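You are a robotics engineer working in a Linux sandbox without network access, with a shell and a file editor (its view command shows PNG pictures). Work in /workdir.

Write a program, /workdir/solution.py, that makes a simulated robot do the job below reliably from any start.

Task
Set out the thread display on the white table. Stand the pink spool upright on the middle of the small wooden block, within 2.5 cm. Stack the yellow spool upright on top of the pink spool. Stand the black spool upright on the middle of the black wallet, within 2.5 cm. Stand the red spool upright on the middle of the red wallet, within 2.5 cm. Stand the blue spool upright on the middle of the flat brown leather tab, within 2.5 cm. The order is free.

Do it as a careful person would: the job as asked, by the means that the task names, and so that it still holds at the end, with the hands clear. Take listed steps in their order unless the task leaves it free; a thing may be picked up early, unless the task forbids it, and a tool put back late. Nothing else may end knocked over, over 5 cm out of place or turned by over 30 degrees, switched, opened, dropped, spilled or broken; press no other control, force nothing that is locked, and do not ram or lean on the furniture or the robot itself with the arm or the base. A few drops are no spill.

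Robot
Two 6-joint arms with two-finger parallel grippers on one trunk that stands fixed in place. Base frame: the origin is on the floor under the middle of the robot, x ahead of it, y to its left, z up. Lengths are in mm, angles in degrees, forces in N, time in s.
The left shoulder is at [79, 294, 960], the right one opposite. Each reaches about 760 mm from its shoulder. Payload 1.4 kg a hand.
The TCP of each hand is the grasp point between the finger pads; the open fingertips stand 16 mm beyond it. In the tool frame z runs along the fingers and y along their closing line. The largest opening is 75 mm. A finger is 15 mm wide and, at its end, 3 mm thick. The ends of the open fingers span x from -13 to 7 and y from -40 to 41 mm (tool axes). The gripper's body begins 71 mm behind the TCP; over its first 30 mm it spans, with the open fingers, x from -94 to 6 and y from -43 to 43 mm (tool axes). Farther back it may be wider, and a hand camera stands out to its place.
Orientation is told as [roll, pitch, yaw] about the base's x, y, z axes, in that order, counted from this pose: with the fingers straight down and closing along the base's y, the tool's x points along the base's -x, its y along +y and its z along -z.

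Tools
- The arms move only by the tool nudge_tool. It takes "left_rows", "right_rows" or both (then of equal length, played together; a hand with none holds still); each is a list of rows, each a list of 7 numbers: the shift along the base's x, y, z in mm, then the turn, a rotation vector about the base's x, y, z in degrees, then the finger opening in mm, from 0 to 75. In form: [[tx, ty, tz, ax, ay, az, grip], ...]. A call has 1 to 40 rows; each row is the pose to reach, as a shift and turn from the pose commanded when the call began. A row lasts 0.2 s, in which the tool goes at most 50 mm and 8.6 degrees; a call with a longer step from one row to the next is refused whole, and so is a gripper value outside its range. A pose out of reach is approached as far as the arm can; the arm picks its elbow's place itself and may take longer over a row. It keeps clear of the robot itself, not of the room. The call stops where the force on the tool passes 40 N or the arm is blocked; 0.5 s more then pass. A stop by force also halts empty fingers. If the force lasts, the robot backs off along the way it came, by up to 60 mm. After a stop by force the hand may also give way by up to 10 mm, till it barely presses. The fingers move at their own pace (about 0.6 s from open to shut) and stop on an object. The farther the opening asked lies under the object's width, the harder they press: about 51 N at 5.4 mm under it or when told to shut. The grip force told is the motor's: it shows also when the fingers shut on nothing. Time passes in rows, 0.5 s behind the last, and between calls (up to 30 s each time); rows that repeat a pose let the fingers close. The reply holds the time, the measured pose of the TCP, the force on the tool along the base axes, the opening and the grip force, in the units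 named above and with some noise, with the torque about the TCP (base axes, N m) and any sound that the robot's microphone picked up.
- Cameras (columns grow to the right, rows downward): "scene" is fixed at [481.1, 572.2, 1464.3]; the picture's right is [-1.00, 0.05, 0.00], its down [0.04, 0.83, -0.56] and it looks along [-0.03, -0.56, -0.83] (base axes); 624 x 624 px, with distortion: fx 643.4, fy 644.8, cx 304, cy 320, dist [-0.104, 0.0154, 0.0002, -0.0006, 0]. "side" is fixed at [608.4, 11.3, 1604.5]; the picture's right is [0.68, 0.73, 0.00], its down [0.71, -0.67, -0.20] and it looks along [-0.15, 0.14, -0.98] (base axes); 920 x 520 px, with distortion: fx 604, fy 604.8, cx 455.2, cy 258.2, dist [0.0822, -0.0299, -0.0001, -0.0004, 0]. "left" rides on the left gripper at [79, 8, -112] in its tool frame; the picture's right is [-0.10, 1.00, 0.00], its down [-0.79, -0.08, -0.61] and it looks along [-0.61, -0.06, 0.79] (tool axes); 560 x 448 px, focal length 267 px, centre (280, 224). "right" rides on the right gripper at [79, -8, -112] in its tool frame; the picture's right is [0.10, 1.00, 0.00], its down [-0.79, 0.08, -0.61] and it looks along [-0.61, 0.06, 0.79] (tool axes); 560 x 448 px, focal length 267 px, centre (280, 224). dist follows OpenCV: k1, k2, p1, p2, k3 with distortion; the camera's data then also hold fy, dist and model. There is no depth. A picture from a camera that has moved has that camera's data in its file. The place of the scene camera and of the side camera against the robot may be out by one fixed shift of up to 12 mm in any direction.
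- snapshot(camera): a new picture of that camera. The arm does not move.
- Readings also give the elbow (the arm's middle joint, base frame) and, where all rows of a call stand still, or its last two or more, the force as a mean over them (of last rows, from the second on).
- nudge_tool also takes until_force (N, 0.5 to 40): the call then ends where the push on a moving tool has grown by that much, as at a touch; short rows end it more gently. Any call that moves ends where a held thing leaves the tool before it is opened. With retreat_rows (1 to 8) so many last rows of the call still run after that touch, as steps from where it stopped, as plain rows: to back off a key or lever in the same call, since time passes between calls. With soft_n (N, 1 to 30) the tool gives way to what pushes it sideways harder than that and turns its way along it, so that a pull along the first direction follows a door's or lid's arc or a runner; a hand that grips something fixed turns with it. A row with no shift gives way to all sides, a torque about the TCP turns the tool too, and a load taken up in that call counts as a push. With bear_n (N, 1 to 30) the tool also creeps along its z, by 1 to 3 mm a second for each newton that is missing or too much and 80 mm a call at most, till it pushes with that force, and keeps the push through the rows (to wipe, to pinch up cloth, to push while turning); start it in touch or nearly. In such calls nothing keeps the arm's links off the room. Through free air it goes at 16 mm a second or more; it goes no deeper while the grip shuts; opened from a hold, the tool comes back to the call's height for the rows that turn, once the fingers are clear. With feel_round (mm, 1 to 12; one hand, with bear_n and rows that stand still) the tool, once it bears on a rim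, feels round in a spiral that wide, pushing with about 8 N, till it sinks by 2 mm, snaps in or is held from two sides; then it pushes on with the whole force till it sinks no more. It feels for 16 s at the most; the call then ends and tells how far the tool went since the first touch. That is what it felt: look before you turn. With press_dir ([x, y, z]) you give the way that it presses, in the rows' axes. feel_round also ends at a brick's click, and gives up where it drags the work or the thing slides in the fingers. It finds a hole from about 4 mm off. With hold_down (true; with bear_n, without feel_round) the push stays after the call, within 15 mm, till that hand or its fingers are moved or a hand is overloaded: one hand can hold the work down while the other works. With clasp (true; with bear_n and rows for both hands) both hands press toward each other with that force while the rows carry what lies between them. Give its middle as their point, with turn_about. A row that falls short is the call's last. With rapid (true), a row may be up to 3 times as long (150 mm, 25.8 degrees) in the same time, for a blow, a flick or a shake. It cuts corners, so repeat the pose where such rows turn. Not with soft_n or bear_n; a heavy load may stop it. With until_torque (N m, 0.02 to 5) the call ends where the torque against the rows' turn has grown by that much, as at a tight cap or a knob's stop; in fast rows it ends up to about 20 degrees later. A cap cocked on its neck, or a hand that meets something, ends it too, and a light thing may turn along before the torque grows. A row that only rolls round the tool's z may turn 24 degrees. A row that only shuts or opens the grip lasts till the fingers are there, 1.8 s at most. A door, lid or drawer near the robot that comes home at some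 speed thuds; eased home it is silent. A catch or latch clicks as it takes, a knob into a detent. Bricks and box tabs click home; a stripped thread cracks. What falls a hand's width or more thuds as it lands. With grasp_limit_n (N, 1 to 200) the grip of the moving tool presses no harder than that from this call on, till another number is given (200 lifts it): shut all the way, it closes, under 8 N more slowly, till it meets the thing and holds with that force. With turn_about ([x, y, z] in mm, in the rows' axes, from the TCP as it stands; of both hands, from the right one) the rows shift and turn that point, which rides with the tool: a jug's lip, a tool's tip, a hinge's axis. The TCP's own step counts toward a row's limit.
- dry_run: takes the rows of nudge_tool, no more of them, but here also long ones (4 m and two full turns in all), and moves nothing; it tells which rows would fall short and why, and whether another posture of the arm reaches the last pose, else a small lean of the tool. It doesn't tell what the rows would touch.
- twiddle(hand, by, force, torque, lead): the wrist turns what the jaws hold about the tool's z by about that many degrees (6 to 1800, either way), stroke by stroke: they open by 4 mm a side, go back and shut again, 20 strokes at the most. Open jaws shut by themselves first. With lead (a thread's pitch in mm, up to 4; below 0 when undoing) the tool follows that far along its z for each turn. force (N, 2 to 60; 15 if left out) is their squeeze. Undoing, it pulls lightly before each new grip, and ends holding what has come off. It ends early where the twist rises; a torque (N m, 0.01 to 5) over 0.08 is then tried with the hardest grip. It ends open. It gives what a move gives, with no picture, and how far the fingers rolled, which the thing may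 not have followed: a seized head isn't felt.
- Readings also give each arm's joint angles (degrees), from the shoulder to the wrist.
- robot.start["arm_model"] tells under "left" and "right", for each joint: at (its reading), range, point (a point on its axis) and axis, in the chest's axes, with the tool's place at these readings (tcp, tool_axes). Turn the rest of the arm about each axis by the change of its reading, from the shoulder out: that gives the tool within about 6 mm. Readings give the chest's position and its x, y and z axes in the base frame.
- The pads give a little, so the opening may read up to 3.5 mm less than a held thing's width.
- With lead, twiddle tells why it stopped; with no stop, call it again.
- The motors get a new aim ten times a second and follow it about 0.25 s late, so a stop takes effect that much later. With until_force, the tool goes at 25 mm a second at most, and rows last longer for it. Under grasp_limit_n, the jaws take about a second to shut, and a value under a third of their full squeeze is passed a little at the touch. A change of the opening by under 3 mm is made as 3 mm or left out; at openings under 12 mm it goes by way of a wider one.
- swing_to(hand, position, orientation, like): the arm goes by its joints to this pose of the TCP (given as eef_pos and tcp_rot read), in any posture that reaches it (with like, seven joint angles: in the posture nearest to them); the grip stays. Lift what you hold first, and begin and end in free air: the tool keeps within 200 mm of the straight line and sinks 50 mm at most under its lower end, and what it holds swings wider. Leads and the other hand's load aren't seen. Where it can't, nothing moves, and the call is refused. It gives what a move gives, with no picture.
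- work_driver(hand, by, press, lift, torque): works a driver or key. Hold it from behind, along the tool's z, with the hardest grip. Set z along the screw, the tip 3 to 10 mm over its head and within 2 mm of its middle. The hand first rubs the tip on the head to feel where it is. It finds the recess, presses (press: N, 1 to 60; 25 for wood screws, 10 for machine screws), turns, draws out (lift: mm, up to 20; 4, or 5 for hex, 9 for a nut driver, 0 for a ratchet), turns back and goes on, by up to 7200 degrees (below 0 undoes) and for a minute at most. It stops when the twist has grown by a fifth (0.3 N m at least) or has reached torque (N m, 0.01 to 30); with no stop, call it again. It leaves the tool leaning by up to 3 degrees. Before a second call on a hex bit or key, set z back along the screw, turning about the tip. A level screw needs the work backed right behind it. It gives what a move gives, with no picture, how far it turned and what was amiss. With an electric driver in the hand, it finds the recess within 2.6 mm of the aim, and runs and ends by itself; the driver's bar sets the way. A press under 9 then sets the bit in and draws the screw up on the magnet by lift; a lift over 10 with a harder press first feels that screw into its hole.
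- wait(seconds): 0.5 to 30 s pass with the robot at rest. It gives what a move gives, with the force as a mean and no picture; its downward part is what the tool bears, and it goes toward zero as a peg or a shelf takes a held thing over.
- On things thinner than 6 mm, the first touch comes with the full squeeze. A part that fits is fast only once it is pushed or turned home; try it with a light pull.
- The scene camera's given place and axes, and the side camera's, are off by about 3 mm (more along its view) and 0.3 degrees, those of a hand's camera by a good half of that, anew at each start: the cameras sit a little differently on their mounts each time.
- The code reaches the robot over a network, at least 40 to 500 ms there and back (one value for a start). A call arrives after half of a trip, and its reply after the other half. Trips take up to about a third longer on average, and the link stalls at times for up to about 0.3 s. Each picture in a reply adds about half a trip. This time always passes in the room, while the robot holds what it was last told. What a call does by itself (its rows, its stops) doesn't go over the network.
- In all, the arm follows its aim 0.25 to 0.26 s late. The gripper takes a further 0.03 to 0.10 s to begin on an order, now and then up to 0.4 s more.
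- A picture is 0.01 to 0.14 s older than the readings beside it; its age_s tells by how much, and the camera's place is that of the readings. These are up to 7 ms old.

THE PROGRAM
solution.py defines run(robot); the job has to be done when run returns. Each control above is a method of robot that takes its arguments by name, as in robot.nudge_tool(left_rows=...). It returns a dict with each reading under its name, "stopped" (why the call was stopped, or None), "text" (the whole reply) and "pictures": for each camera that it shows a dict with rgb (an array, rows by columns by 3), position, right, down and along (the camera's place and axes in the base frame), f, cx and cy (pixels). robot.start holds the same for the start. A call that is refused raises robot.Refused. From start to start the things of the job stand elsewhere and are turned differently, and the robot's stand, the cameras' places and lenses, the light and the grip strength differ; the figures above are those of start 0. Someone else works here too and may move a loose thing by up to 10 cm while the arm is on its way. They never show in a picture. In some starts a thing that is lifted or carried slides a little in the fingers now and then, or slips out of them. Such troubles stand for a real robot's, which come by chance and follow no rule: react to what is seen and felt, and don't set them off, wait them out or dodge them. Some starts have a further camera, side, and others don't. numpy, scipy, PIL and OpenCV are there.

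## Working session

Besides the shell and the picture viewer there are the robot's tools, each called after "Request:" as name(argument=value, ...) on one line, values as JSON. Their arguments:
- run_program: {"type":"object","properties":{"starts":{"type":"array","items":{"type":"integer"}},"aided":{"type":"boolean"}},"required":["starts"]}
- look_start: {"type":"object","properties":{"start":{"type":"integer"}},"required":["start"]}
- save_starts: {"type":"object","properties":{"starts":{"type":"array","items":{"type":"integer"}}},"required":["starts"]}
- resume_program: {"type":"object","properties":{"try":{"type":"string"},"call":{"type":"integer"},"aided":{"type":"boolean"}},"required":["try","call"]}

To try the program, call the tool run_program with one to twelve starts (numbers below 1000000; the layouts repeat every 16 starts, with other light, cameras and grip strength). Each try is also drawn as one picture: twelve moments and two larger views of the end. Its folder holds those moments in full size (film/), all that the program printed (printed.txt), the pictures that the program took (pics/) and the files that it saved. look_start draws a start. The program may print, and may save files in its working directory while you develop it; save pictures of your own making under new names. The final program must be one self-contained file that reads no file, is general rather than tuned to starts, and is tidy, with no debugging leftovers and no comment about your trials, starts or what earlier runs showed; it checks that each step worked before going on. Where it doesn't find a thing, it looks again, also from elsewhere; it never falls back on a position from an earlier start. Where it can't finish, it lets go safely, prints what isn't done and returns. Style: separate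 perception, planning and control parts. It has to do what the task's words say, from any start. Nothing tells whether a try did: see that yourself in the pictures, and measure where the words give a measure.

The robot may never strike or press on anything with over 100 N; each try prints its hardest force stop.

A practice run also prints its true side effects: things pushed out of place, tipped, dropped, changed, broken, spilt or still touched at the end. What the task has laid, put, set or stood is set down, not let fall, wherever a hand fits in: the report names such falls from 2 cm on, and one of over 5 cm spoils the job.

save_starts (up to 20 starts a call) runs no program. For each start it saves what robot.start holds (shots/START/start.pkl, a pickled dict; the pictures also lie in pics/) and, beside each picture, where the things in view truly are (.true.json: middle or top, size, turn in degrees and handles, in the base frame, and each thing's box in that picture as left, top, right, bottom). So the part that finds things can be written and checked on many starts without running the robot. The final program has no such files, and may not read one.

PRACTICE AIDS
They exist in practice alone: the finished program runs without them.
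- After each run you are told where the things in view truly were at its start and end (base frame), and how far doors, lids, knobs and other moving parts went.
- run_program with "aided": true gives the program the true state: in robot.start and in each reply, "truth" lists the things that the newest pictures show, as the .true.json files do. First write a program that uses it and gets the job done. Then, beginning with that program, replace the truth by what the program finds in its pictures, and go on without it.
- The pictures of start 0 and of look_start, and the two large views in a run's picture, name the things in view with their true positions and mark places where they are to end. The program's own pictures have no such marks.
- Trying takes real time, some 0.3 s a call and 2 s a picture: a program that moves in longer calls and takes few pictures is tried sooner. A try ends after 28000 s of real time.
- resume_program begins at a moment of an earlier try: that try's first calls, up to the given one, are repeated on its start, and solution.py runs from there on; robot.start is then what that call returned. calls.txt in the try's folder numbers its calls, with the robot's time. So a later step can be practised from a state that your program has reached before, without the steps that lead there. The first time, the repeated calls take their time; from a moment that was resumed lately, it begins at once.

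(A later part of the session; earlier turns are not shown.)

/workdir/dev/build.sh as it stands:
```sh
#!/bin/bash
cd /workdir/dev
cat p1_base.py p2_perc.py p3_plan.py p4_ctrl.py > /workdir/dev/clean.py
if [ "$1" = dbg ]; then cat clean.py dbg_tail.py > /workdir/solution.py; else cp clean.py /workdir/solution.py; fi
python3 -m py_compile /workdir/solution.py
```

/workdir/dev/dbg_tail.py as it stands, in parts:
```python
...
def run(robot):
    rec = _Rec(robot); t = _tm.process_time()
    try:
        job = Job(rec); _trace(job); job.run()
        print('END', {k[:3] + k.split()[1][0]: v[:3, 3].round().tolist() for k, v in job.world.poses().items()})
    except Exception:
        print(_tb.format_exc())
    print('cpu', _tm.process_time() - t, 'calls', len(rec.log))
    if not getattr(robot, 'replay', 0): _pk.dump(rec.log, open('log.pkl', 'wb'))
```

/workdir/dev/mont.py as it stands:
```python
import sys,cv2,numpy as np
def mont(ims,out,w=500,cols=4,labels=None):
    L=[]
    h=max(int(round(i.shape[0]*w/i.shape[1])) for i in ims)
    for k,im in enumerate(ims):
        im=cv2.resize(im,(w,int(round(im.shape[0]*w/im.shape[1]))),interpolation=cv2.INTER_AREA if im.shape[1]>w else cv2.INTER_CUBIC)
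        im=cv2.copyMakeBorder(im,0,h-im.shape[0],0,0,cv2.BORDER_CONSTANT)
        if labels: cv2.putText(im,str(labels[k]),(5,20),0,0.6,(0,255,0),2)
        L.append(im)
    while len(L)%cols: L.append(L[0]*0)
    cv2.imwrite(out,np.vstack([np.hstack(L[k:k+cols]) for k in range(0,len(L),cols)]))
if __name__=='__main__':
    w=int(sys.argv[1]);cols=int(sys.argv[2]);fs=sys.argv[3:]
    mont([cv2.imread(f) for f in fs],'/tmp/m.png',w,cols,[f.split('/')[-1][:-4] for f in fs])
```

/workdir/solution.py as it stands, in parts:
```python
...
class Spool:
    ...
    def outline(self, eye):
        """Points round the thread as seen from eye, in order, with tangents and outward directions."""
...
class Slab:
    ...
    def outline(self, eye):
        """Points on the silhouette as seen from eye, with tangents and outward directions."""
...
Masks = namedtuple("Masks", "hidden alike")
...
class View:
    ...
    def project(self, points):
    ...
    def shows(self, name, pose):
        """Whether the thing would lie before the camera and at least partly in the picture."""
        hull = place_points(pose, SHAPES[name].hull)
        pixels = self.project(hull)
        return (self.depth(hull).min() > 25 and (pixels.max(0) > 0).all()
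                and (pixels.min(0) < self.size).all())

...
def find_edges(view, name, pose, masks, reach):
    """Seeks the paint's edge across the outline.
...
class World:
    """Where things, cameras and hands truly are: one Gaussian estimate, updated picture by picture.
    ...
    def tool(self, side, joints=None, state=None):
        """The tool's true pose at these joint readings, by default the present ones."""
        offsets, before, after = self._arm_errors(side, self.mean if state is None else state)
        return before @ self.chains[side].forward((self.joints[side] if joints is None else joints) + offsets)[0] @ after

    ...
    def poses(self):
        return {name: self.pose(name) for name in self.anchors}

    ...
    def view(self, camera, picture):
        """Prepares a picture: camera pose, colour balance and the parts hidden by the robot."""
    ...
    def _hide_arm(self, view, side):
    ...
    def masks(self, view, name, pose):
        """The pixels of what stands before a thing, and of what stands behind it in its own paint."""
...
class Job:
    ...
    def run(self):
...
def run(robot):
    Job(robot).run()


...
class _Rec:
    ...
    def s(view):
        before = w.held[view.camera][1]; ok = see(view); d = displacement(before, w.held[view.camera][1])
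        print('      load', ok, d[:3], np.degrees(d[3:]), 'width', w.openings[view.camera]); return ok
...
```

```bash
cd /workdir; cat runs/005_start1/printed.txt | cut -c1-220 | head -120
```

```text
   [0] left tcp [311.  235.3 357.7] woob:88/92 blaw:92/99 leat:86/99 blas:83/85 blus:85/99 pins:95/63 yels:78/99
   [0] right tcp [257.4 -71.5 331.3] woob:86/55 redw:95/99 blaw:94/75 leat:95/99 blas:89/28 blus:89/99 pins:97/99 yels:88/90
   [0] left tcp [311.4 236.1 357.9] woob:88/92 blaw:92/99 leat:87/99 blas:83/84 blus:86/99 pins:95/63 yels:77/99 reds:86/99
   [0] right tcp [257.3 -71.7 331.2] woob:86/55 redw:95/99 blaw:94/75 leat:95/99 blas:89/28 blus:90/99 pins:97/99 yels:88/90 reds:91/99
   [6] left tcp [320.  240.5 251.7] woob:87/94 redw:92/99 blaw:93/94 leat:83/99 blas:83/99 blus:87/99 pins:97/99 yels:85/99 reds:82/95
   [6] right tcp [ 319.9 -244.   249.7] woob:84/41 redw:94/99 blaw:96/92 leat:91/99 blus:91/99 pins:97/99 yels:92/99 reds:94/99
PICK cost 0.4 pitch 54 yaw 18 table -1.8 {'woob': [550.0, 274.0, -0.0], 'redw': [670.0, -19.0, 0.0], 'blaw': [671.0, 112.0, -0.0], 'leat': [406.0, -101.0, -0.0], 'blas': [518.0, 93.0, 0.0], 'blus': [419.0, -18.0, 0.0], '
Taking the red spool with the right hand.
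   [8] right tcp [527.  -26.9 113.3] woob:80/52 redw:89/77 blaw:94/99 blas:93/99 reds:94/99
   [10] right tcp [533.4 -28.3  91.7] woob:84/46 redw:87/66 blaw:93/96 blas:94/99 reds:95/89
      homed 2 calls, miss [-1.   1.9 -1.4] [ 0.  -0.1  0.3] elbow 102
   [14] right tcp [531.3 -25.6  41.9] redw:81/50 blaw:90/81 blas:96/96 reds:84/62
      homed 4 calls, miss [-0.4 -1.8  0.4] [ 0.2 -0.3  0.2] elbow 99
      load True [-2.1  2.4  0.4] [ 0.  -0.6 -0.1] width 28.1
   [18] right tcp [527.5 -28.5  46.8] woob:18/10 redw:83/58 blaw:91/85 blas:93/89 blus:93/38
Standing the red spool on the red wallet.
      load True [ 0.1  0.  -0.3] [-0.1 -0.7  0.1] width 28.1
   [20] right tcp [669.7 -14.8 108.4] redw:91/48 blaw:94/71
      load True [-0.6  0.1  0.3] [-0.1 -1.1  0.1] width 28.1
   [23] right tcp [671.4 -17.9  71.6] redw:71/88 blaw:90/76
      homed 3 calls, miss [ 2.5  0.  -0.6] [-0.4  0.6 -0.6] elbow 40
      load True [-0.7 -0.   0.2] [-0.  -1.9  0.1] width 28.1
   [25] right tcp [676.1 -17.6  65.3] redw:65/90 blaw:92/70
   [29] right tcp [673.5 -18.9 107.1] redw:91/41 blaw:94/69 reds:91/50
   [34] left tcp [319.5 241.  252. ] woob:87/93 redw:91/85 blaw:92/93 leat:83/99 blas:85/99 blus:86/99 pins:97/99 yels:86/99 reds:82/19
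   [34] right tcp [ 324.  -239.5  255.8] woob:82/72 redw:95/85 blaw:94/60 leat:92/99 blas:94/86 blus:90/99 pins:97/99 yels:92/99 reds:77/23
PICK cost 0.1 pitch 45 yaw -20 table -0.6 {'woob': [550.0, 274.0, 0.0], 'redw': [670.0, -18.0, -0.0], 'blaw': [671.0, 112.0, -0.0], 'leat': [406.0, -100.0, -0.0], 'blas': [519.0, 93.0, 0.0], 'blus': [419.0, -18.0, 0.0], 
Taking the black spool with the left hand.
   [36] left tcp [513.9  91.8 108.7] redw:92/89 blaw:94/98 blas:95/99 reds:90/64
   [38] left tcp [518.7  91.8  86.8] redw:91/85 blaw:93/96 blas:95/99 yels:77/9 reds:91/73
      homed 2 calls, miss [-1.   0.9  0.8] [-0.3  0.2  0. ] elbow 109
   [41] left tcp [518.3  94.8  39.9] redw:81/19 blaw:88/63 blas:90/93 yels:92/37 reds:93/71
   [45] left tcp [517.5  92.3  38.1] redw:84/22 blaw:89/61 blas:89/92 yels:93/41 reds:93/72
      homed 7 calls, miss [-0.   1.   1.6] [0.  0.  0.5] elbow 107
      load True [-0.1 -0.  -0.6] [-0.1 -1.   0.1] width 28.1
   [49] left tcp [516.2  91.3  46.5] redw:86/28 blaw:92/86 yels:94/41 reds:80/8
Standing the black spool on the black wallet.
      load True [-0.1 -0.1 -0.7] [-0.  -1.6  0. ] width 28.1
   [51] left tcp [673.  109.1 104.2] redw:94/55 blaw:93/54 reds:91/56
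      load True [-1.3 -0.1  0.2] [ 0.3 -2.3 -0.2] width 27.8
   [57] left tcp [673.7 116.8  63.3] redw:92/57 blaw:85/89 reds:94/74
      load True [ 0.4  0.1 -0.8] [ 0.  -0.7 -0. ] width 27.8
   [60] left tcp [673.  113.4  67. ] redw:92/60 blaw:88/87 reds:94/69
      homed 9 calls, miss [ 0.6 -0.1 -0.4] [-0.3  0.4 -0.1] elbow 35
      load True [-0.4 -0.   0.4] [ 0.1 -0.2 -0.1] width 27.8
   [62] left tcp [675.3 111.3  62.6] redw:92/61 blaw:89/87 reds:94/71
   [66] left tcp [670.7 112.7 100.7] redw:94/66 blaw:94/54 reds:90/51 blas:89/31
   [71] left tcp [324.6 240.9 258.7] woob:87/98 redw:92/85 blaw:93/66 leat:84/99 blus:88/99 pins:97/99 yels:86/99 reds:74/16 blas:74/7
   [71] right tcp [ 323.1 -241.3  254.2] woob:82/71 redw:95/85 blaw:95/49 leat:91/99 blus:92/99 pins:97/99 yels:93/99 reds:85/21 blas:80/23
PICK cost 0.1 pitch 30 yaw -54 table -1.1 {'woob': [550.0, 274.0, 0.0], 'redw': [670.0, -19.0, -0.0], 'blaw': [671.0, 112.0, -0.0], 'leat': [406.0, -101.0, -0.0], 'blus': [419.0, -18.0, 0.0], 'pins': [419.0, 197.0, -0.0]
Taking the blue spool with the left hand.
   [73] left tcp [413.1 -13.8 107.3] redw:92/88 leat:92/99 blus:94/99 reds:91/59
   [75] left tcp [418.6 -19.2  86.5] redw:91/89 leat:93/99 blus:95/99 reds:93/67
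      homed 2 calls, miss [ 0.1  1.8 -0.3] [-0.   0.3  0.2] elbow 98
   [78] left tcp [418.9 -16.4  36.5] redw:86/91 leat:91/62 blus:94/99 yels:92/92 reds:91/83
   [80] left tcp [418.8 -17.   37. ] redw:87/91 leat:90/64 blus:93/99 yels:93/92 reds:91/83
      homed 5 calls, miss [-0.6 -0.7  1.1] [ 0.  -0.1 -0.4] elbow 97
      load True [-0.1 -0.4  1. ] [ 0.   0.8 -0. ] width 28.6
   [84] left tcp [415.3 -13.7  44. ] redw:88/90 leat:92/81 yels:93/93 reds:91/80
Standing the blue spool on the leather tab.
      load True [ 1.1 -0.2 -1.7] [ 0.1 -0.4 -0.1] width 28.6
   [86] left tcp [ 405.6 -102.2   81.9] redw:91/56 leat:95/92 reds:91/47
      load True [-1.2  0.2  2.2] [-0.   0.7  0. ] width 28.6
   [88] left tcp [ 405.6 -102.4   46. ] redw:88/44 leat:94/71 reds:84/12
      load True [-0.2 -0.1  1.1] [-0.1  1.   0.1] width 28.6
   [94] left tcp [404.  -99.   47.4] redw:89/53 leat:94/69 reds:91/37
      homed 8 calls, miss [-1.8  0.8  2.2] [-0.8 -0.1 -0.3] elbow 83
      load True [-0.6  0.1 -0. ] [ 0.  -0.9 -0. ] width 28.6
   [96] left tcp [401.2 -98.1  40.9] redw:88/48 leat:93/62 reds:89/25
   [100] left tcp [398.7 -95.1  87.8] redw:93/64 leat:91/62 reds:93/60 blus:94/99
   [105] left tcp [324.3 240.4 258.7] woob:88/97 redw:90/85 blaw:93/62 leat:73/58 pins:97/99 yels:86/99 reds:74/14 blas:67/9 blus:84/99
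   [105] right tcp [ 322.9 -242.9  253.9] woob:83/71 redw:95/84 blaw:94/49 leat:88/75 pins:97/99 yels:92/99 reds:77/23 blas:85/24 blus:88/99
PICK cost 0.1 pitch 38 yaw -20 table -2.0 {'woob': [550.0, 273.0, 0.0], 'redw': [671.0, -19.0, -0.0], 'blaw': [671.0, 111.0, -0.0], 'leat': [406.0, -102.0, -0.0], 'pins': [419.0, 196.0, -0.0], 'yels': [419.0, 61.0, 0.0],
Taking the pink spool with the left hand.
   [107] left tcp [417.4 199.6 111.9] woob:82/93 redw:87/36 blaw:94/79 leat:81/20 pins:97/99 yels:92/99 blas:91/62 blus:86/20
   [109] left tcp [418.5 194.9  85.7] woob:82/87 redw:85/29 blaw:94/83 leat:80/20 pins:97/99 yels:92/99 reds:89/20 blas:77/71 blus:88/23
      homed 2 calls, miss [0.2 1.1 0.1] [0.4 0.  0. ] elbow 137
   [114] left tcp [419.4 196.9  36.2] woob:84/69 redw:77/26 blaw:72/16 leat:63/17 pins:95/99 yels:94/99 reds:82/18 blas:63/86
   [116] left tcp [417.4 196.2  37.3] woob:86/68 redw:79/30 blaw:73/21 leat:67/18 pins:95/99 yels:94/99 reds:87/30 blas:63/86
      homed 7 calls, miss [0.3 0.4 0.6] [ 0.3 -0.2  0.2] elbow 136
      load True [0.  0.1 0.2] [-0.1  0.6  0.1] width 28.1
   [120] left tcp [417.4 196.5  49.1] woob:86/86 redw:82/14 leat:72/18 yels:93/99 blas:83/80 blus:76/7
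Standing the pink spool on the wooden block.
      load True [ 0.3  0.  -1.6] [ 0.  -1.8 -0. ] width 28.1
   [122] left tcp [547.2 270.  166.8] woob:80/64 redw:93/54 blaw:93/74 reds:89/48 blas:90/31
      load True [ 0.2 -0.  -2.2] [-0.  -2.6  0. ] width 28.1
   [125] left tcp [550.5 274.7 133.5] woob:72/70 redw:92/51 blaw:92/49 reds:91/59 blas:89/43
      load True [ 0.1  0.1 -1.4] [ 0.1 -1.6 -0. ] width 28.1
   [128] left tcp [555.2 271.5 132.3] woob:76/70 redw:93/57 blaw:92/56 reds:91/57 blas:89/43
      load True [-0.   0.1 -0.4] [ 0.  -0.5 -0. ] width 28.1
   [130] left tcp [558.9 271.2 132.4] woob:78/70 redw:92/55 blaw:93/60 reds:89/57 blas:88/41
      homed 8 calls, miss [ 0.2  1.2 -1.2] [-0.   0.8  0.5] elbow 94
      load True [-0.2 -0.1 -0.6] [-0. -1.  0.] width 28.1
   [132] left tcp [564.7 271.4 131.4] woob:79/69 redw:93/47 blaw:92/60 reds:90/55 blas:89/42
   [136] left tcp [558.7 271.9 169.9] woob:81/61 redw:93/60 blaw:94/84 reds:87/42 blas:80/22 pins:97/99
   [141] left tcp [322.  241.2 254. ] woob:87/91 redw:91/85 blaw:93/60 leat:74/58 yels:88/99 reds:75/17 blas:64/10 blus:86/99 pins:95/99
   [141] right tcp [ 322.6 -243.3  254.1] woob:83/71 redw:95/84 blaw:95/49 leat:89/74 yels:94/99 reds:77/23 blas:86/24 blus:88/99
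PICK cost 0.0 pitch 38 yaw -38 table -1.1 {'woob': [550.0, 273.0, -0.0], 'redw': [670.0, -20.0, -0.0], 'blaw': [671.0, 111.0, -0.0], 'leat': [406.0, -102.0, -0.0], 'yels': [419.0, 61.0, 0.0], 'reds': [680.0, -19.0, 24.0]
Taking the yellow spool with the left hand.
   [143] left tcp [414.5  62.  112. ] woob:80/7 redw:90/62 blaw:94/89 leat:87/66 yels:94/99 blas:93/63 blus:92/99
   [146] left tcp [419.3  63.   85.1] redw:86/42 blaw:94/90 leat:85/68 yels:95/99 blas:93/74 blus:93/99
      homed 3 calls, miss [-0.2 -0.5  0.9] [ 0.1  0.1 -0. ] elbow 122
   [149] left tcp [420.   62.   37.8] redw:84/21 blaw:91/93 leat:81/70 yels:93/99 blas:87/88 blus:93/99
   [152] left tcp [417.3  63.4  36.5] redw:84/20 blaw:93/93 leat:82/70 yels:92/99 blas:85/89 blus:93/97
   [154] left tcp [418.8  63.6  37.1] redw:82/23 blaw:92/92 leat:82/70 yels:94/99 blas:86/89 blus:94/98
      homed 8 calls, miss [ 0.5 -1.6  1. ] [-0.5 -0.3 -0. ] elbow 120
      load True [ 0.8 -0.1 -0.2] [-0.1  1.   0.1] width 27.6
   [158] left tcp [418.4  64.3  47.5] redw:83/43 blaw:93/92 leat:83/69 blas:90/83 blus:93/99
Standing the yellow spool on the pink spool.
      load True [ 1.4  0.1 -2.7] [-0.2 -1.   0.1] width 27.6
   [160] left tcp [565.3 271.4 222.9] woob:92/21 redw:94/84 blaw:93/86 reds:80/30 blas:68/7 pins:96/86
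      load True [-0.   0.1 -0.7] [-0.  -1.1  0. ] width 27.6
   [166] left tcp [563.7 272.2 191.2] woob:88/45 redw:93/84 blaw:91/84 reds:83/39 blas:83/16 pins:96/99
      load True [ 0.   0.  -0.5] [ 0.  -0.7 -0. ] width 27.6
   [172] left tcp [566.3 271.2 190.5] woob:87/44 redw:94/84 blaw:93/84 reds:84/38 blas:84/16 pins:97/99
      homed 12 calls, miss [ 0.3 -0.5  0.5] [-0.2  0.6  0.1] elbow 94
      load True [ 0.1  0.  -0.3] [ 0.1 -0.3 -0. ] width 27.6
   [174] left tcp [568.7 270.3 183.7] woob:86/46 redw:93/82 blaw:93/83 reds:84/41 blas:78/20 pins:96/99
   [178] left tcp [566.5 269.8 232.2] woob:92/21 redw:93/87 blaw:94/85 reds:85/19 pins:95/87 yels:94/99
   [183] left tcp [322.8 240.6 253.4] woob:87/90 redw:90/85 blaw:92/64 leat:73/58 reds:80/15 blas:75/10 blus:87/99 pins:96/99 yels:94/75
```

View /workdir/runs/005_start1/film.png

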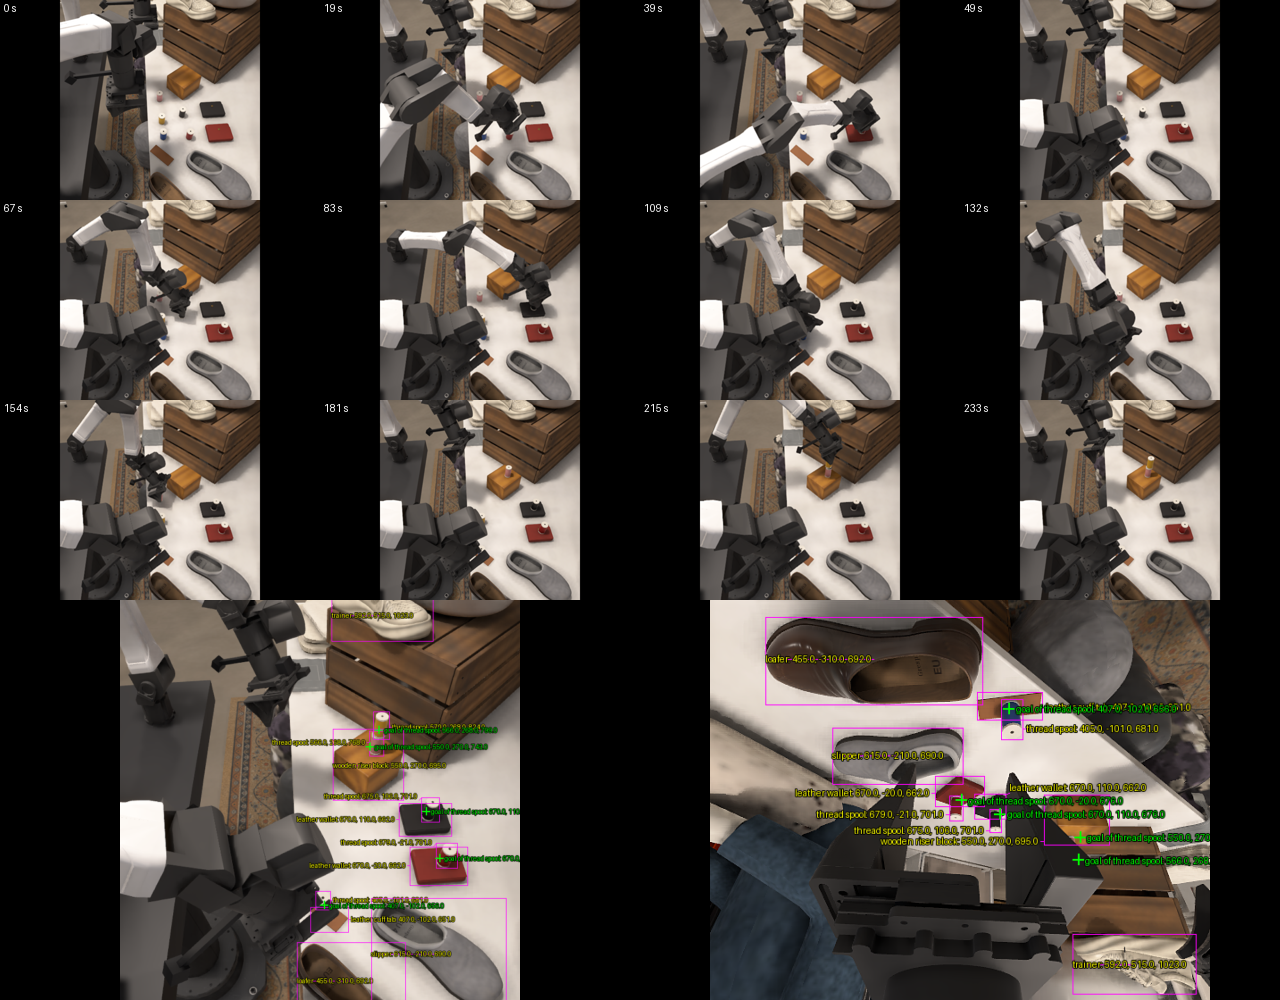

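```bash
cd /workdir/dev; cat > replay.py <<'EOF'
"""replay.py RUN [call numbers to draw...]  (uses the run's own solution.py unless NEW=1)"""
import sys,os,pickle,numpy as np,cv2
from mont import mont
run_dir='/workdir/runs/'+sys.argv[1]; want=[int(a) for a in sys.argv[2:]]
exec(open('/workdir/solution.py' if os.environ.get('NEW') else run_dir+'/solution.py').read())
log=pickle.load(open(run_dir+'/log.pkl','rb'))
class Done(BaseException): pass
class Fake:
    replay=1
    class Refused(Exception): pass
    def __init__(s): s.start=log[0][2]; s.k=0
    def __getattr__(s,name):
        def f(**a):
            s.k+=1
            if s.k>=len(log) or (want and s.k>max(want)+3): raise Done
            assert log[s.k][0]==name,(s.k,name,log[s.k][0])
            return log[s.k][2]
        return f
robot=Fake(); ims={}
def draw(w,v,z=2):
    im=cv2.resize(np.clip(v.raw[...,::-1],0,255).astype(np.uint8),None,fx=z,fy=z,interpolation=cv2.INTER_CUBIC)
    cs,_=cv2.findContours(cv2.resize(v.hidden,None,fx=z,fy=z,interpolation=0),cv2.RETR_LIST,1);cv2.drawContours(im,cs,-1,(255,120,0),1)
    items=list(w.poses().items())+[(n,w.tool(s)@h) for s,(n,h) in w.held.items() if s==v.camera]
    for n,p in items:
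        if not v.shows(n,p): continue
        mk=w.masks(v,n,p)
        if n not in w.anchors:
            keep=v.hidden;v.hidden=np.zeros_like(keep);w._hide_arm(v,v.camera);mk=Masks(v.hidden,mk.alike);v.hidden=keep
        for q in v.outline(n,p)[1]:
            if np.abs(q).max()<3000: cv2.circle(im,tuple(np.round((q+.5)*z-.5).astype(int)),1,(0,255,0),-1)
        pts,nor,miss,_=find_edges(v,n,p,mk,5)
        for q in v.project(pts)+nor*miss[:,None]: cv2.circle(im,tuple(np.round((q+.5)*z-.5).astype(int)),1,(255,0,255),-1)
    return im
_ab=World.absorb
def ab(self,view):
    m=_ab(self,view)
    for k in range(max(0,robot.k-3),robot.k+1):
        if k in want and view.camera in log[k][2].get('pictures',{}) and np.array_equal(log[k][2]['pictures'][view.camera]['rgb'],view.raw): ims[k,view.camera]=draw(self,view)
    return m
World.absorb=ab
try: run(robot)
except Done: pass
if ims: mont(list(ims.values()),'/tmp/m.png',int(os.environ.get('W',960)),int(os.environ.get('C',2)),[str(k) for k in ims])
EOF
python3 replay.py 005_start1 120 122 125 132 > /dev/null
```

```text
Traceback (most recent call last):
  File "/workdir/dev/replay.py", line 6, in <module>
    log=pickle.load(open(run_dir+'/log.pkl','rb'))
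                    ~~~~^^^^^^^^^^^^^^^^^^^^^^^^^
FileNotFoundError: [Errno 2] No such file or directory: '/workdir/runs/005_start1/log.pkl'
```

View /tmp/m.png

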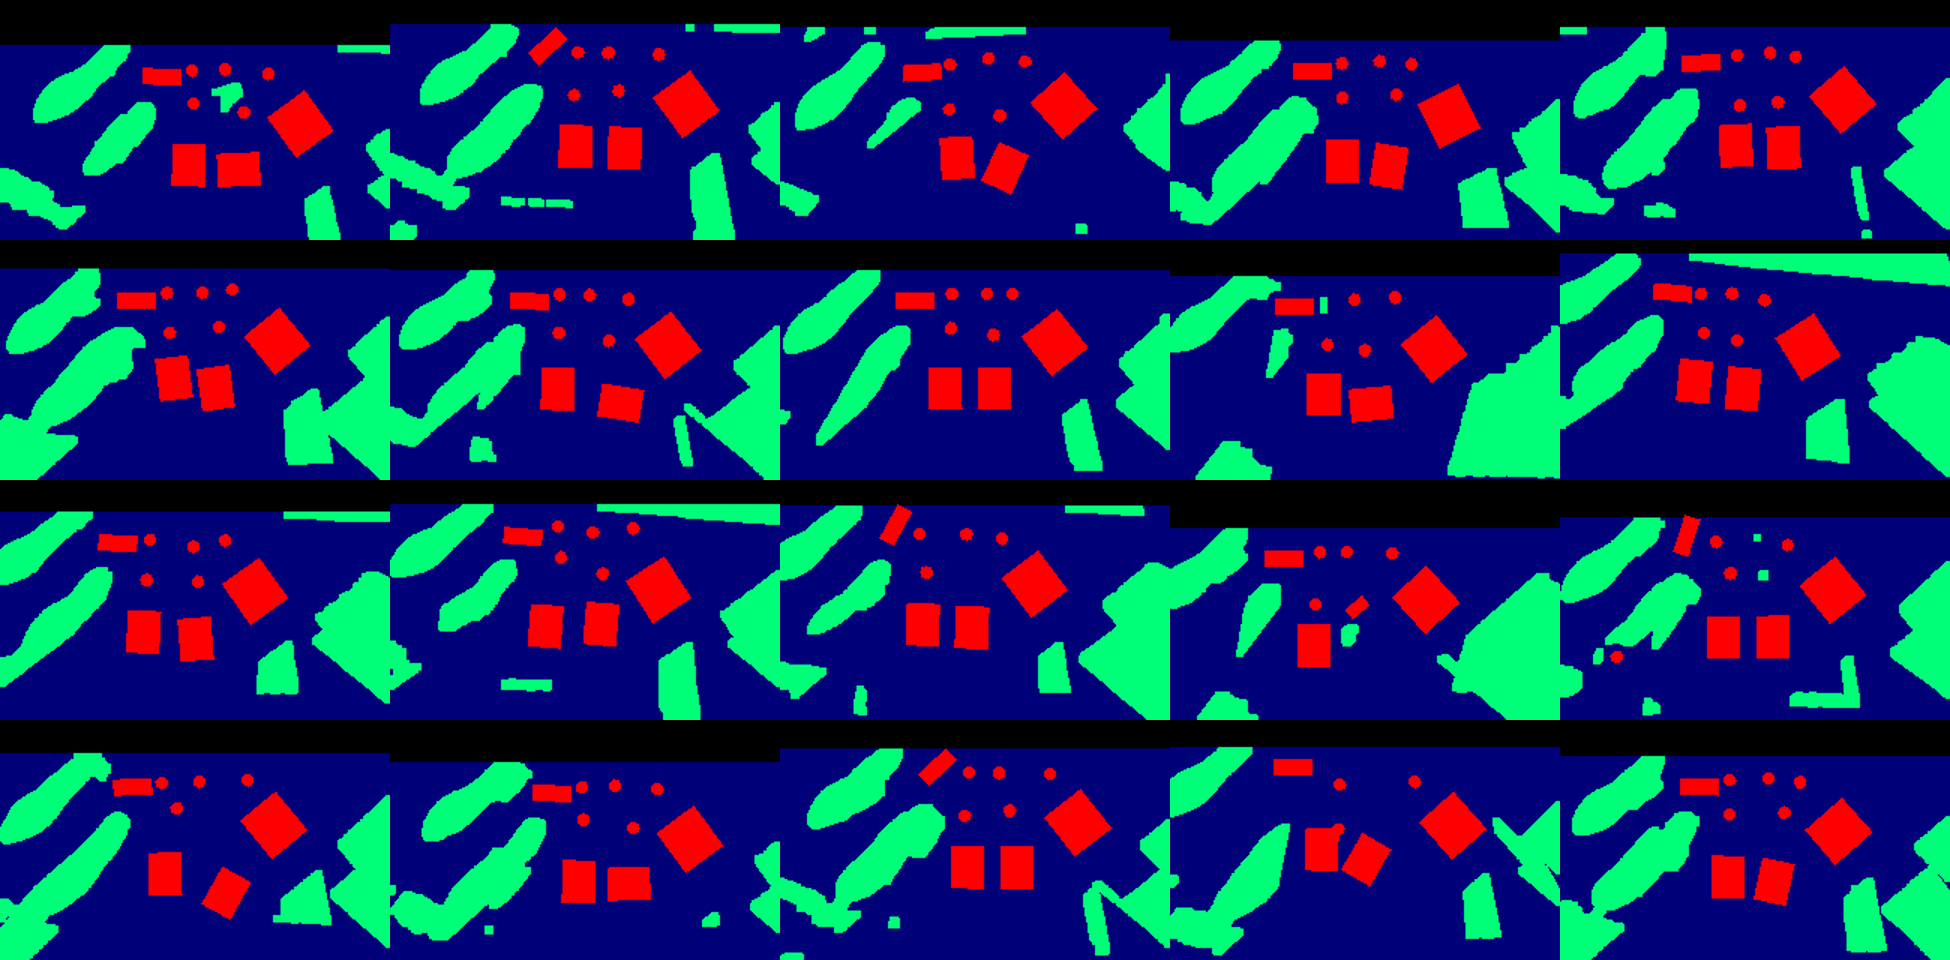

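```bash
cd /workdir/runs/005_start1; ls -la . ; ls pics | head -12; ls pics | wc -l; du -sh . ../003_start0/log.pkl; head -20 calls.txt | cut -c1-200; cat pics/$(ls pics | grep json | sed -n 9p) | head -c 900; df -h /workdir | tail -1
```

```text
total 1340
drwxr-xr-x 4 agent agent    4096 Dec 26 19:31 .
drwxr-xr-x 9 agent agent    4096 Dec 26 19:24 ..
-rw-r--r-- 1 agent agent    3881 Jan  1  1970 calls.txt
drwxr-xr-x 2 agent agent    4096 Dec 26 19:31 film
-rw-r--r-- 1 agent agent 1266156 Jan  1  1970 film.png
drwxr-xr-x 2 agent agent    4096 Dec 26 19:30 pics
-rw-r--r-- 1 agent agent   11519 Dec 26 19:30 printed.txt
-rw-r--r-- 1 agent agent   67648 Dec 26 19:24 solution.py
000_left.json
000_left.png
000_right.json
000_right.png
000_scene.json
000_scene.png
000_side.json
000_side.png
004_scene.json
004_scene.png
005_side.json
005_side.png
156
35M	.
19M	../003_start0/log.pkl
1 9.6 s nudge_tool
2 12.2 s nudge_tool
3 12.3 s snapshot
4 12.4 s snapshot
5 12.5 s snapshot
6 12.6 s snapshot
7 19.3 s nudge_tool
8 19.4 s snapshot
9 21.2 s nudge_tool
10 21.3 s snapshot
11 23.9 s nudge_tool
12 24.9 s nudge_tool
13 25.9 s nudge_tool
14 26.0 s snapshot
15 27.4 s nudge_tool
16 28.6 s nudge_tool
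17 29.7 s nudge_tool
18 29.8 s snapshot
19 33.7 s nudge_tool
20 33.8 s snapshot
{"position": [402.0, -70.3, 769.4], "right": [-0.3555, 0.9328, -0.0585], "down": [-0.0391, 0.0478, 0.9981], "along": [0.9338, 0.3572, 0.0194], "f": 267.1, "cx": 280.0, "cy": 224.0, "age_s": 0.04}/dev/vda        252G  1.8G   80G   3% /
```

```bash
cd /workdir/dev; python3 - <<'EOF'
s=open('dbg_tail.py').read()
s=s.replace("    if not getattr(robot, 'replay', 0): _pk.dump(rec.log, open('log.pkl', 'wb'))","""    strip = lambda r: {**r, 'pictures': {c: {k: v for k, v in p.items() if k != 'rgb'} for c, p in r.get('pictures', {}).items()}} if isinstance(r, dict) else str(r)
    if not getattr(robot, 'replay', 0): _pk.dump([(k, a, strip(r)) for k, a, r in rec.log], open('log.pkl', 'wb'))""")
open('dbg_tail.py','w').write(s)
s=open('replay.py').read()
s=s.replace("class Done","""import glob
files=iter(sorted(glob.glob(run_dir+'/pics/*.png')));next(files)
for k,(n,a,r) in enumerate(log):
    for c,p in (r.get('pictures',{}) if isinstance(r,dict) else {}).items():
        f=run_dir+'/pics/%03d_%s.png'%(k+1 if k else 0,c)
        p['rgb']=cv2.imread(f)[...,::-1].copy()
class Done""",1)
open('replay.py','w').write(s)
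EOF
./build.sh dbg; cd ../runs/005_start1/pics; ls | grep png | tr '\n' ' '; python3 /workdir/dev/mont.py 640 3 121_left.png 123_left.png 126_left.png 133_left.png 137_left.png 175_left.png 019_right.png 021_right.png 026_right.png
```

```text
000_left.png 000_right.png 000_scene.png 000_side.png 004_scene.png 005_side.png 006_left.png 007_right.png 010_right.png 012_right.png 017_right.png 021_right.png 024_right.png 027_right.png 030_right.png 035_right.png 038_scene.png 039_side.png 040_left.png 041_right.png 044_left.png 046_left.png 050_left.png 054_left.png 059_left.png 062_left.png 069_left.png 072_left.png 075_left.png 080_left.png 082_scene.png 083_side.png 084_left.png 085_right.png 088_left.png 090_left.png 094_left.png 096_left.png 100_left.png 103_left.png 105_left.png 112_left.png 114_left.png 119_left.png 121_scene.png 122_side.png 123_left.png 124_right.png 127_left.png 129_left.png 135_left.png 137_left.png 141_left.png 144_left.png 147_left.png 150_left.png 152_left.png 155_left.png 159_left.png 161_scene.png 162_side.png 163_left.png 164_right.png 166_left.png 170_left.png 173_left.png 176_left.png 178_left.png 183_left.png 185_left.png 192_left.png 198_left.png 200_left.png 205_left.png 207_scene.png 208_side.png 209_left.png 210_right.png [ WARN:0@0.008] global loadsave.cpp:275 findDecoder imread_('121_left.png'): can't open/read file: check file path/integrity
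[ WARN:0@0.017] global loadsave.cpp:275 findDecoder imread_('126_left.png'): can't open/read file: check file path/integrity
[ WARN:0@0.017] global loadsave.cpp:275 findDecoder imread_('133_left.png'): can't open/read file: check file path/integrity
[ WARN:0@0.026] global loadsave.cpp:275 findDecoder imread_('175_left.png'): can't open/read file: check file path/integrity
[ WARN:0@0.026] global loadsave.cpp:275 findDecoder imread_('019_right.png'): can't open/read file: check file path/integrity
[ WARN:0@0.034] global loadsave.cpp:275 findDecoder imread_('026_right.png'): can't open/read file: check file path/integrity
Traceback (most recent call last):
  File "/workdir/dev/mont.py", line 14, in <module>
    mont([cv2.imread(f) for f in fs],'/tmp/m.png',w,cols,[f.split('/')[-1][:-4] for f in fs])
    ~~~~^^^^^^^^^^^^^^^^^^^^^^^^^^^^^^^^^^^^^^^^^^^^^^^^^^^^^^^^^^^^^^^^^^^^^^^^^^^^^^^^^^^^^
  File "/workdir/dev/mont.py", line 4, in mont
    h=max(int(round(i.shape[0]*w/i.shape[1])) for i in ims)
  File "/workdir/dev/mont.py", line 4, in <genexpr>
    h=max(int(round(i.shape[0]*w/i.shape[1])) for i in ims)
                    ^^^^^^^
AttributeError: 'NoneType' object has no attribute 'shape'
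```

View /tmp/m.png

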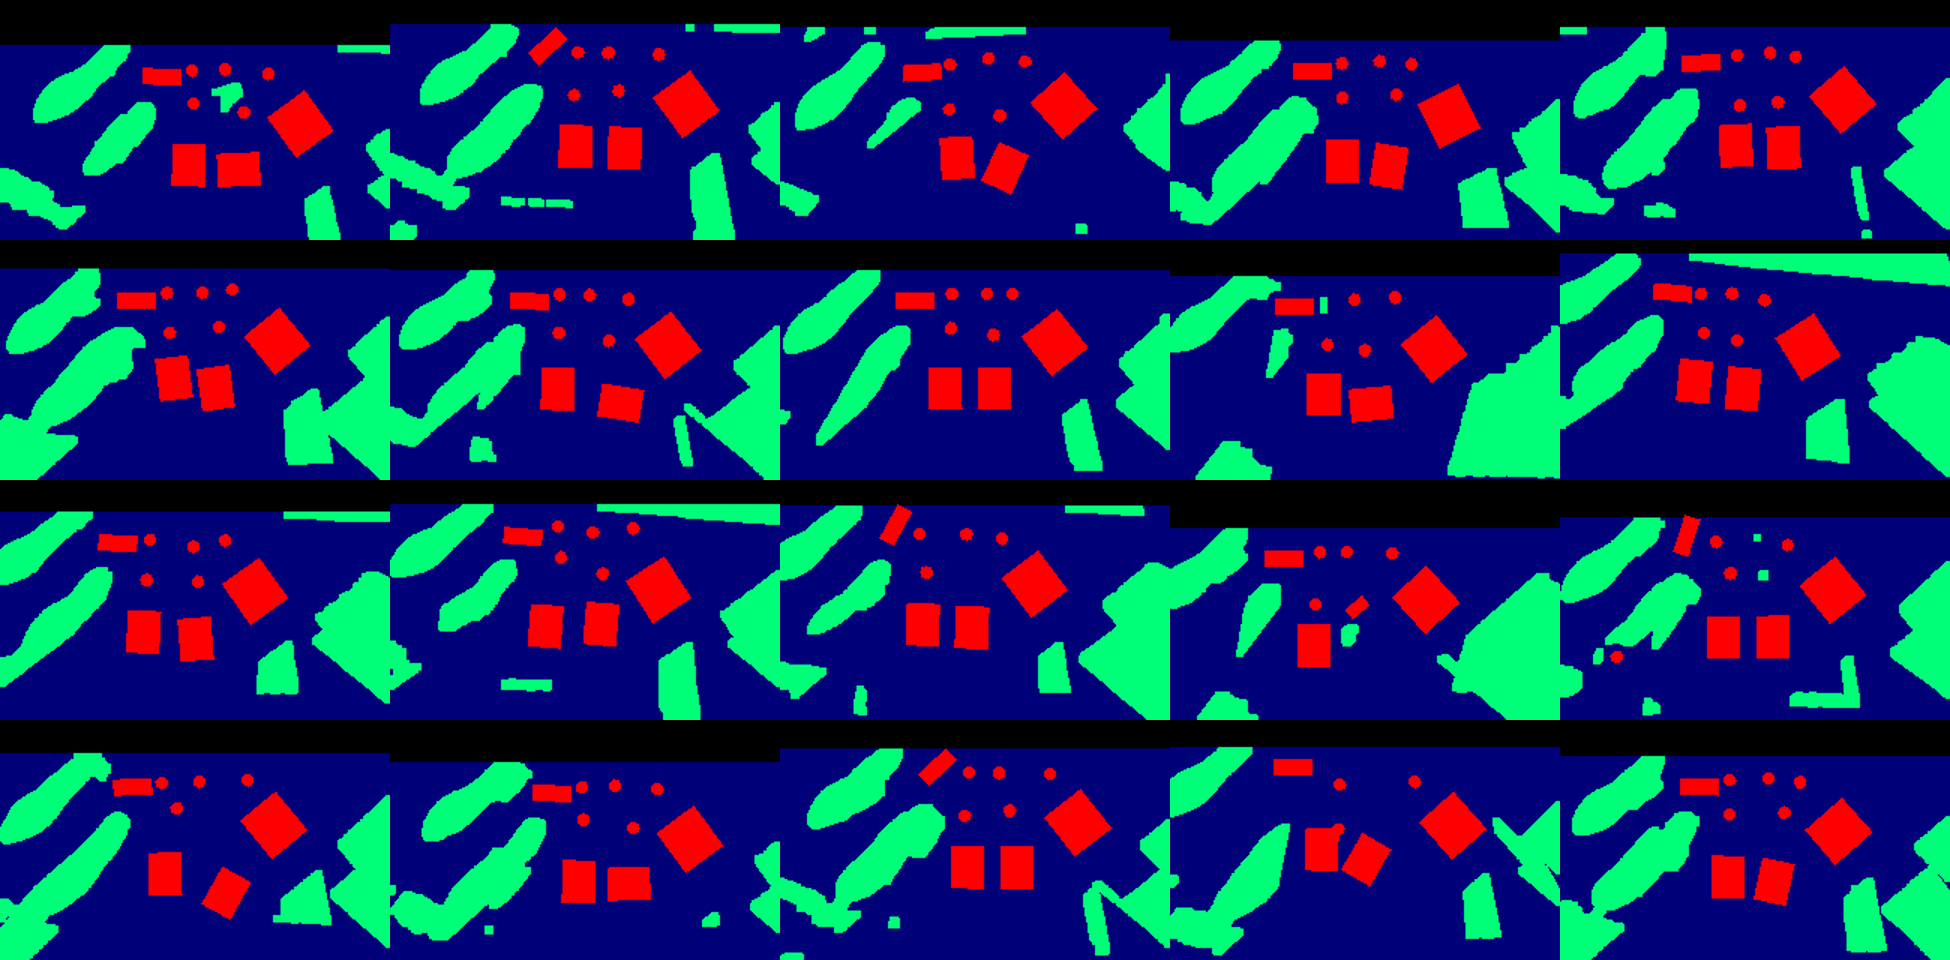

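```bash
cd /workdir/dev; rm /tmp/m.png; python3 - <<'EOF'
s=open('replay.py').read()
s=s.replace("files=iter(sorted(glob.glob(run_dir+'/pics/*.png')));next(files)","files=iter([f for f in sorted(glob.glob(run_dir+'/pics/*.png'),key=lambda f:int(f.split('/')[-1].split('_')[0])) if '/000_' not in f])")
s=s.replace("f=run_dir+'/pics/%03d_%s.png'%(k+1 if k else 0,c)","f=next(files) if k else run_dir+'/pics/000_%s.png'%c; assert f.endswith(c+'.png')")
open('replay.py','w').write(s)
EOF
```

```text
(no output)
```

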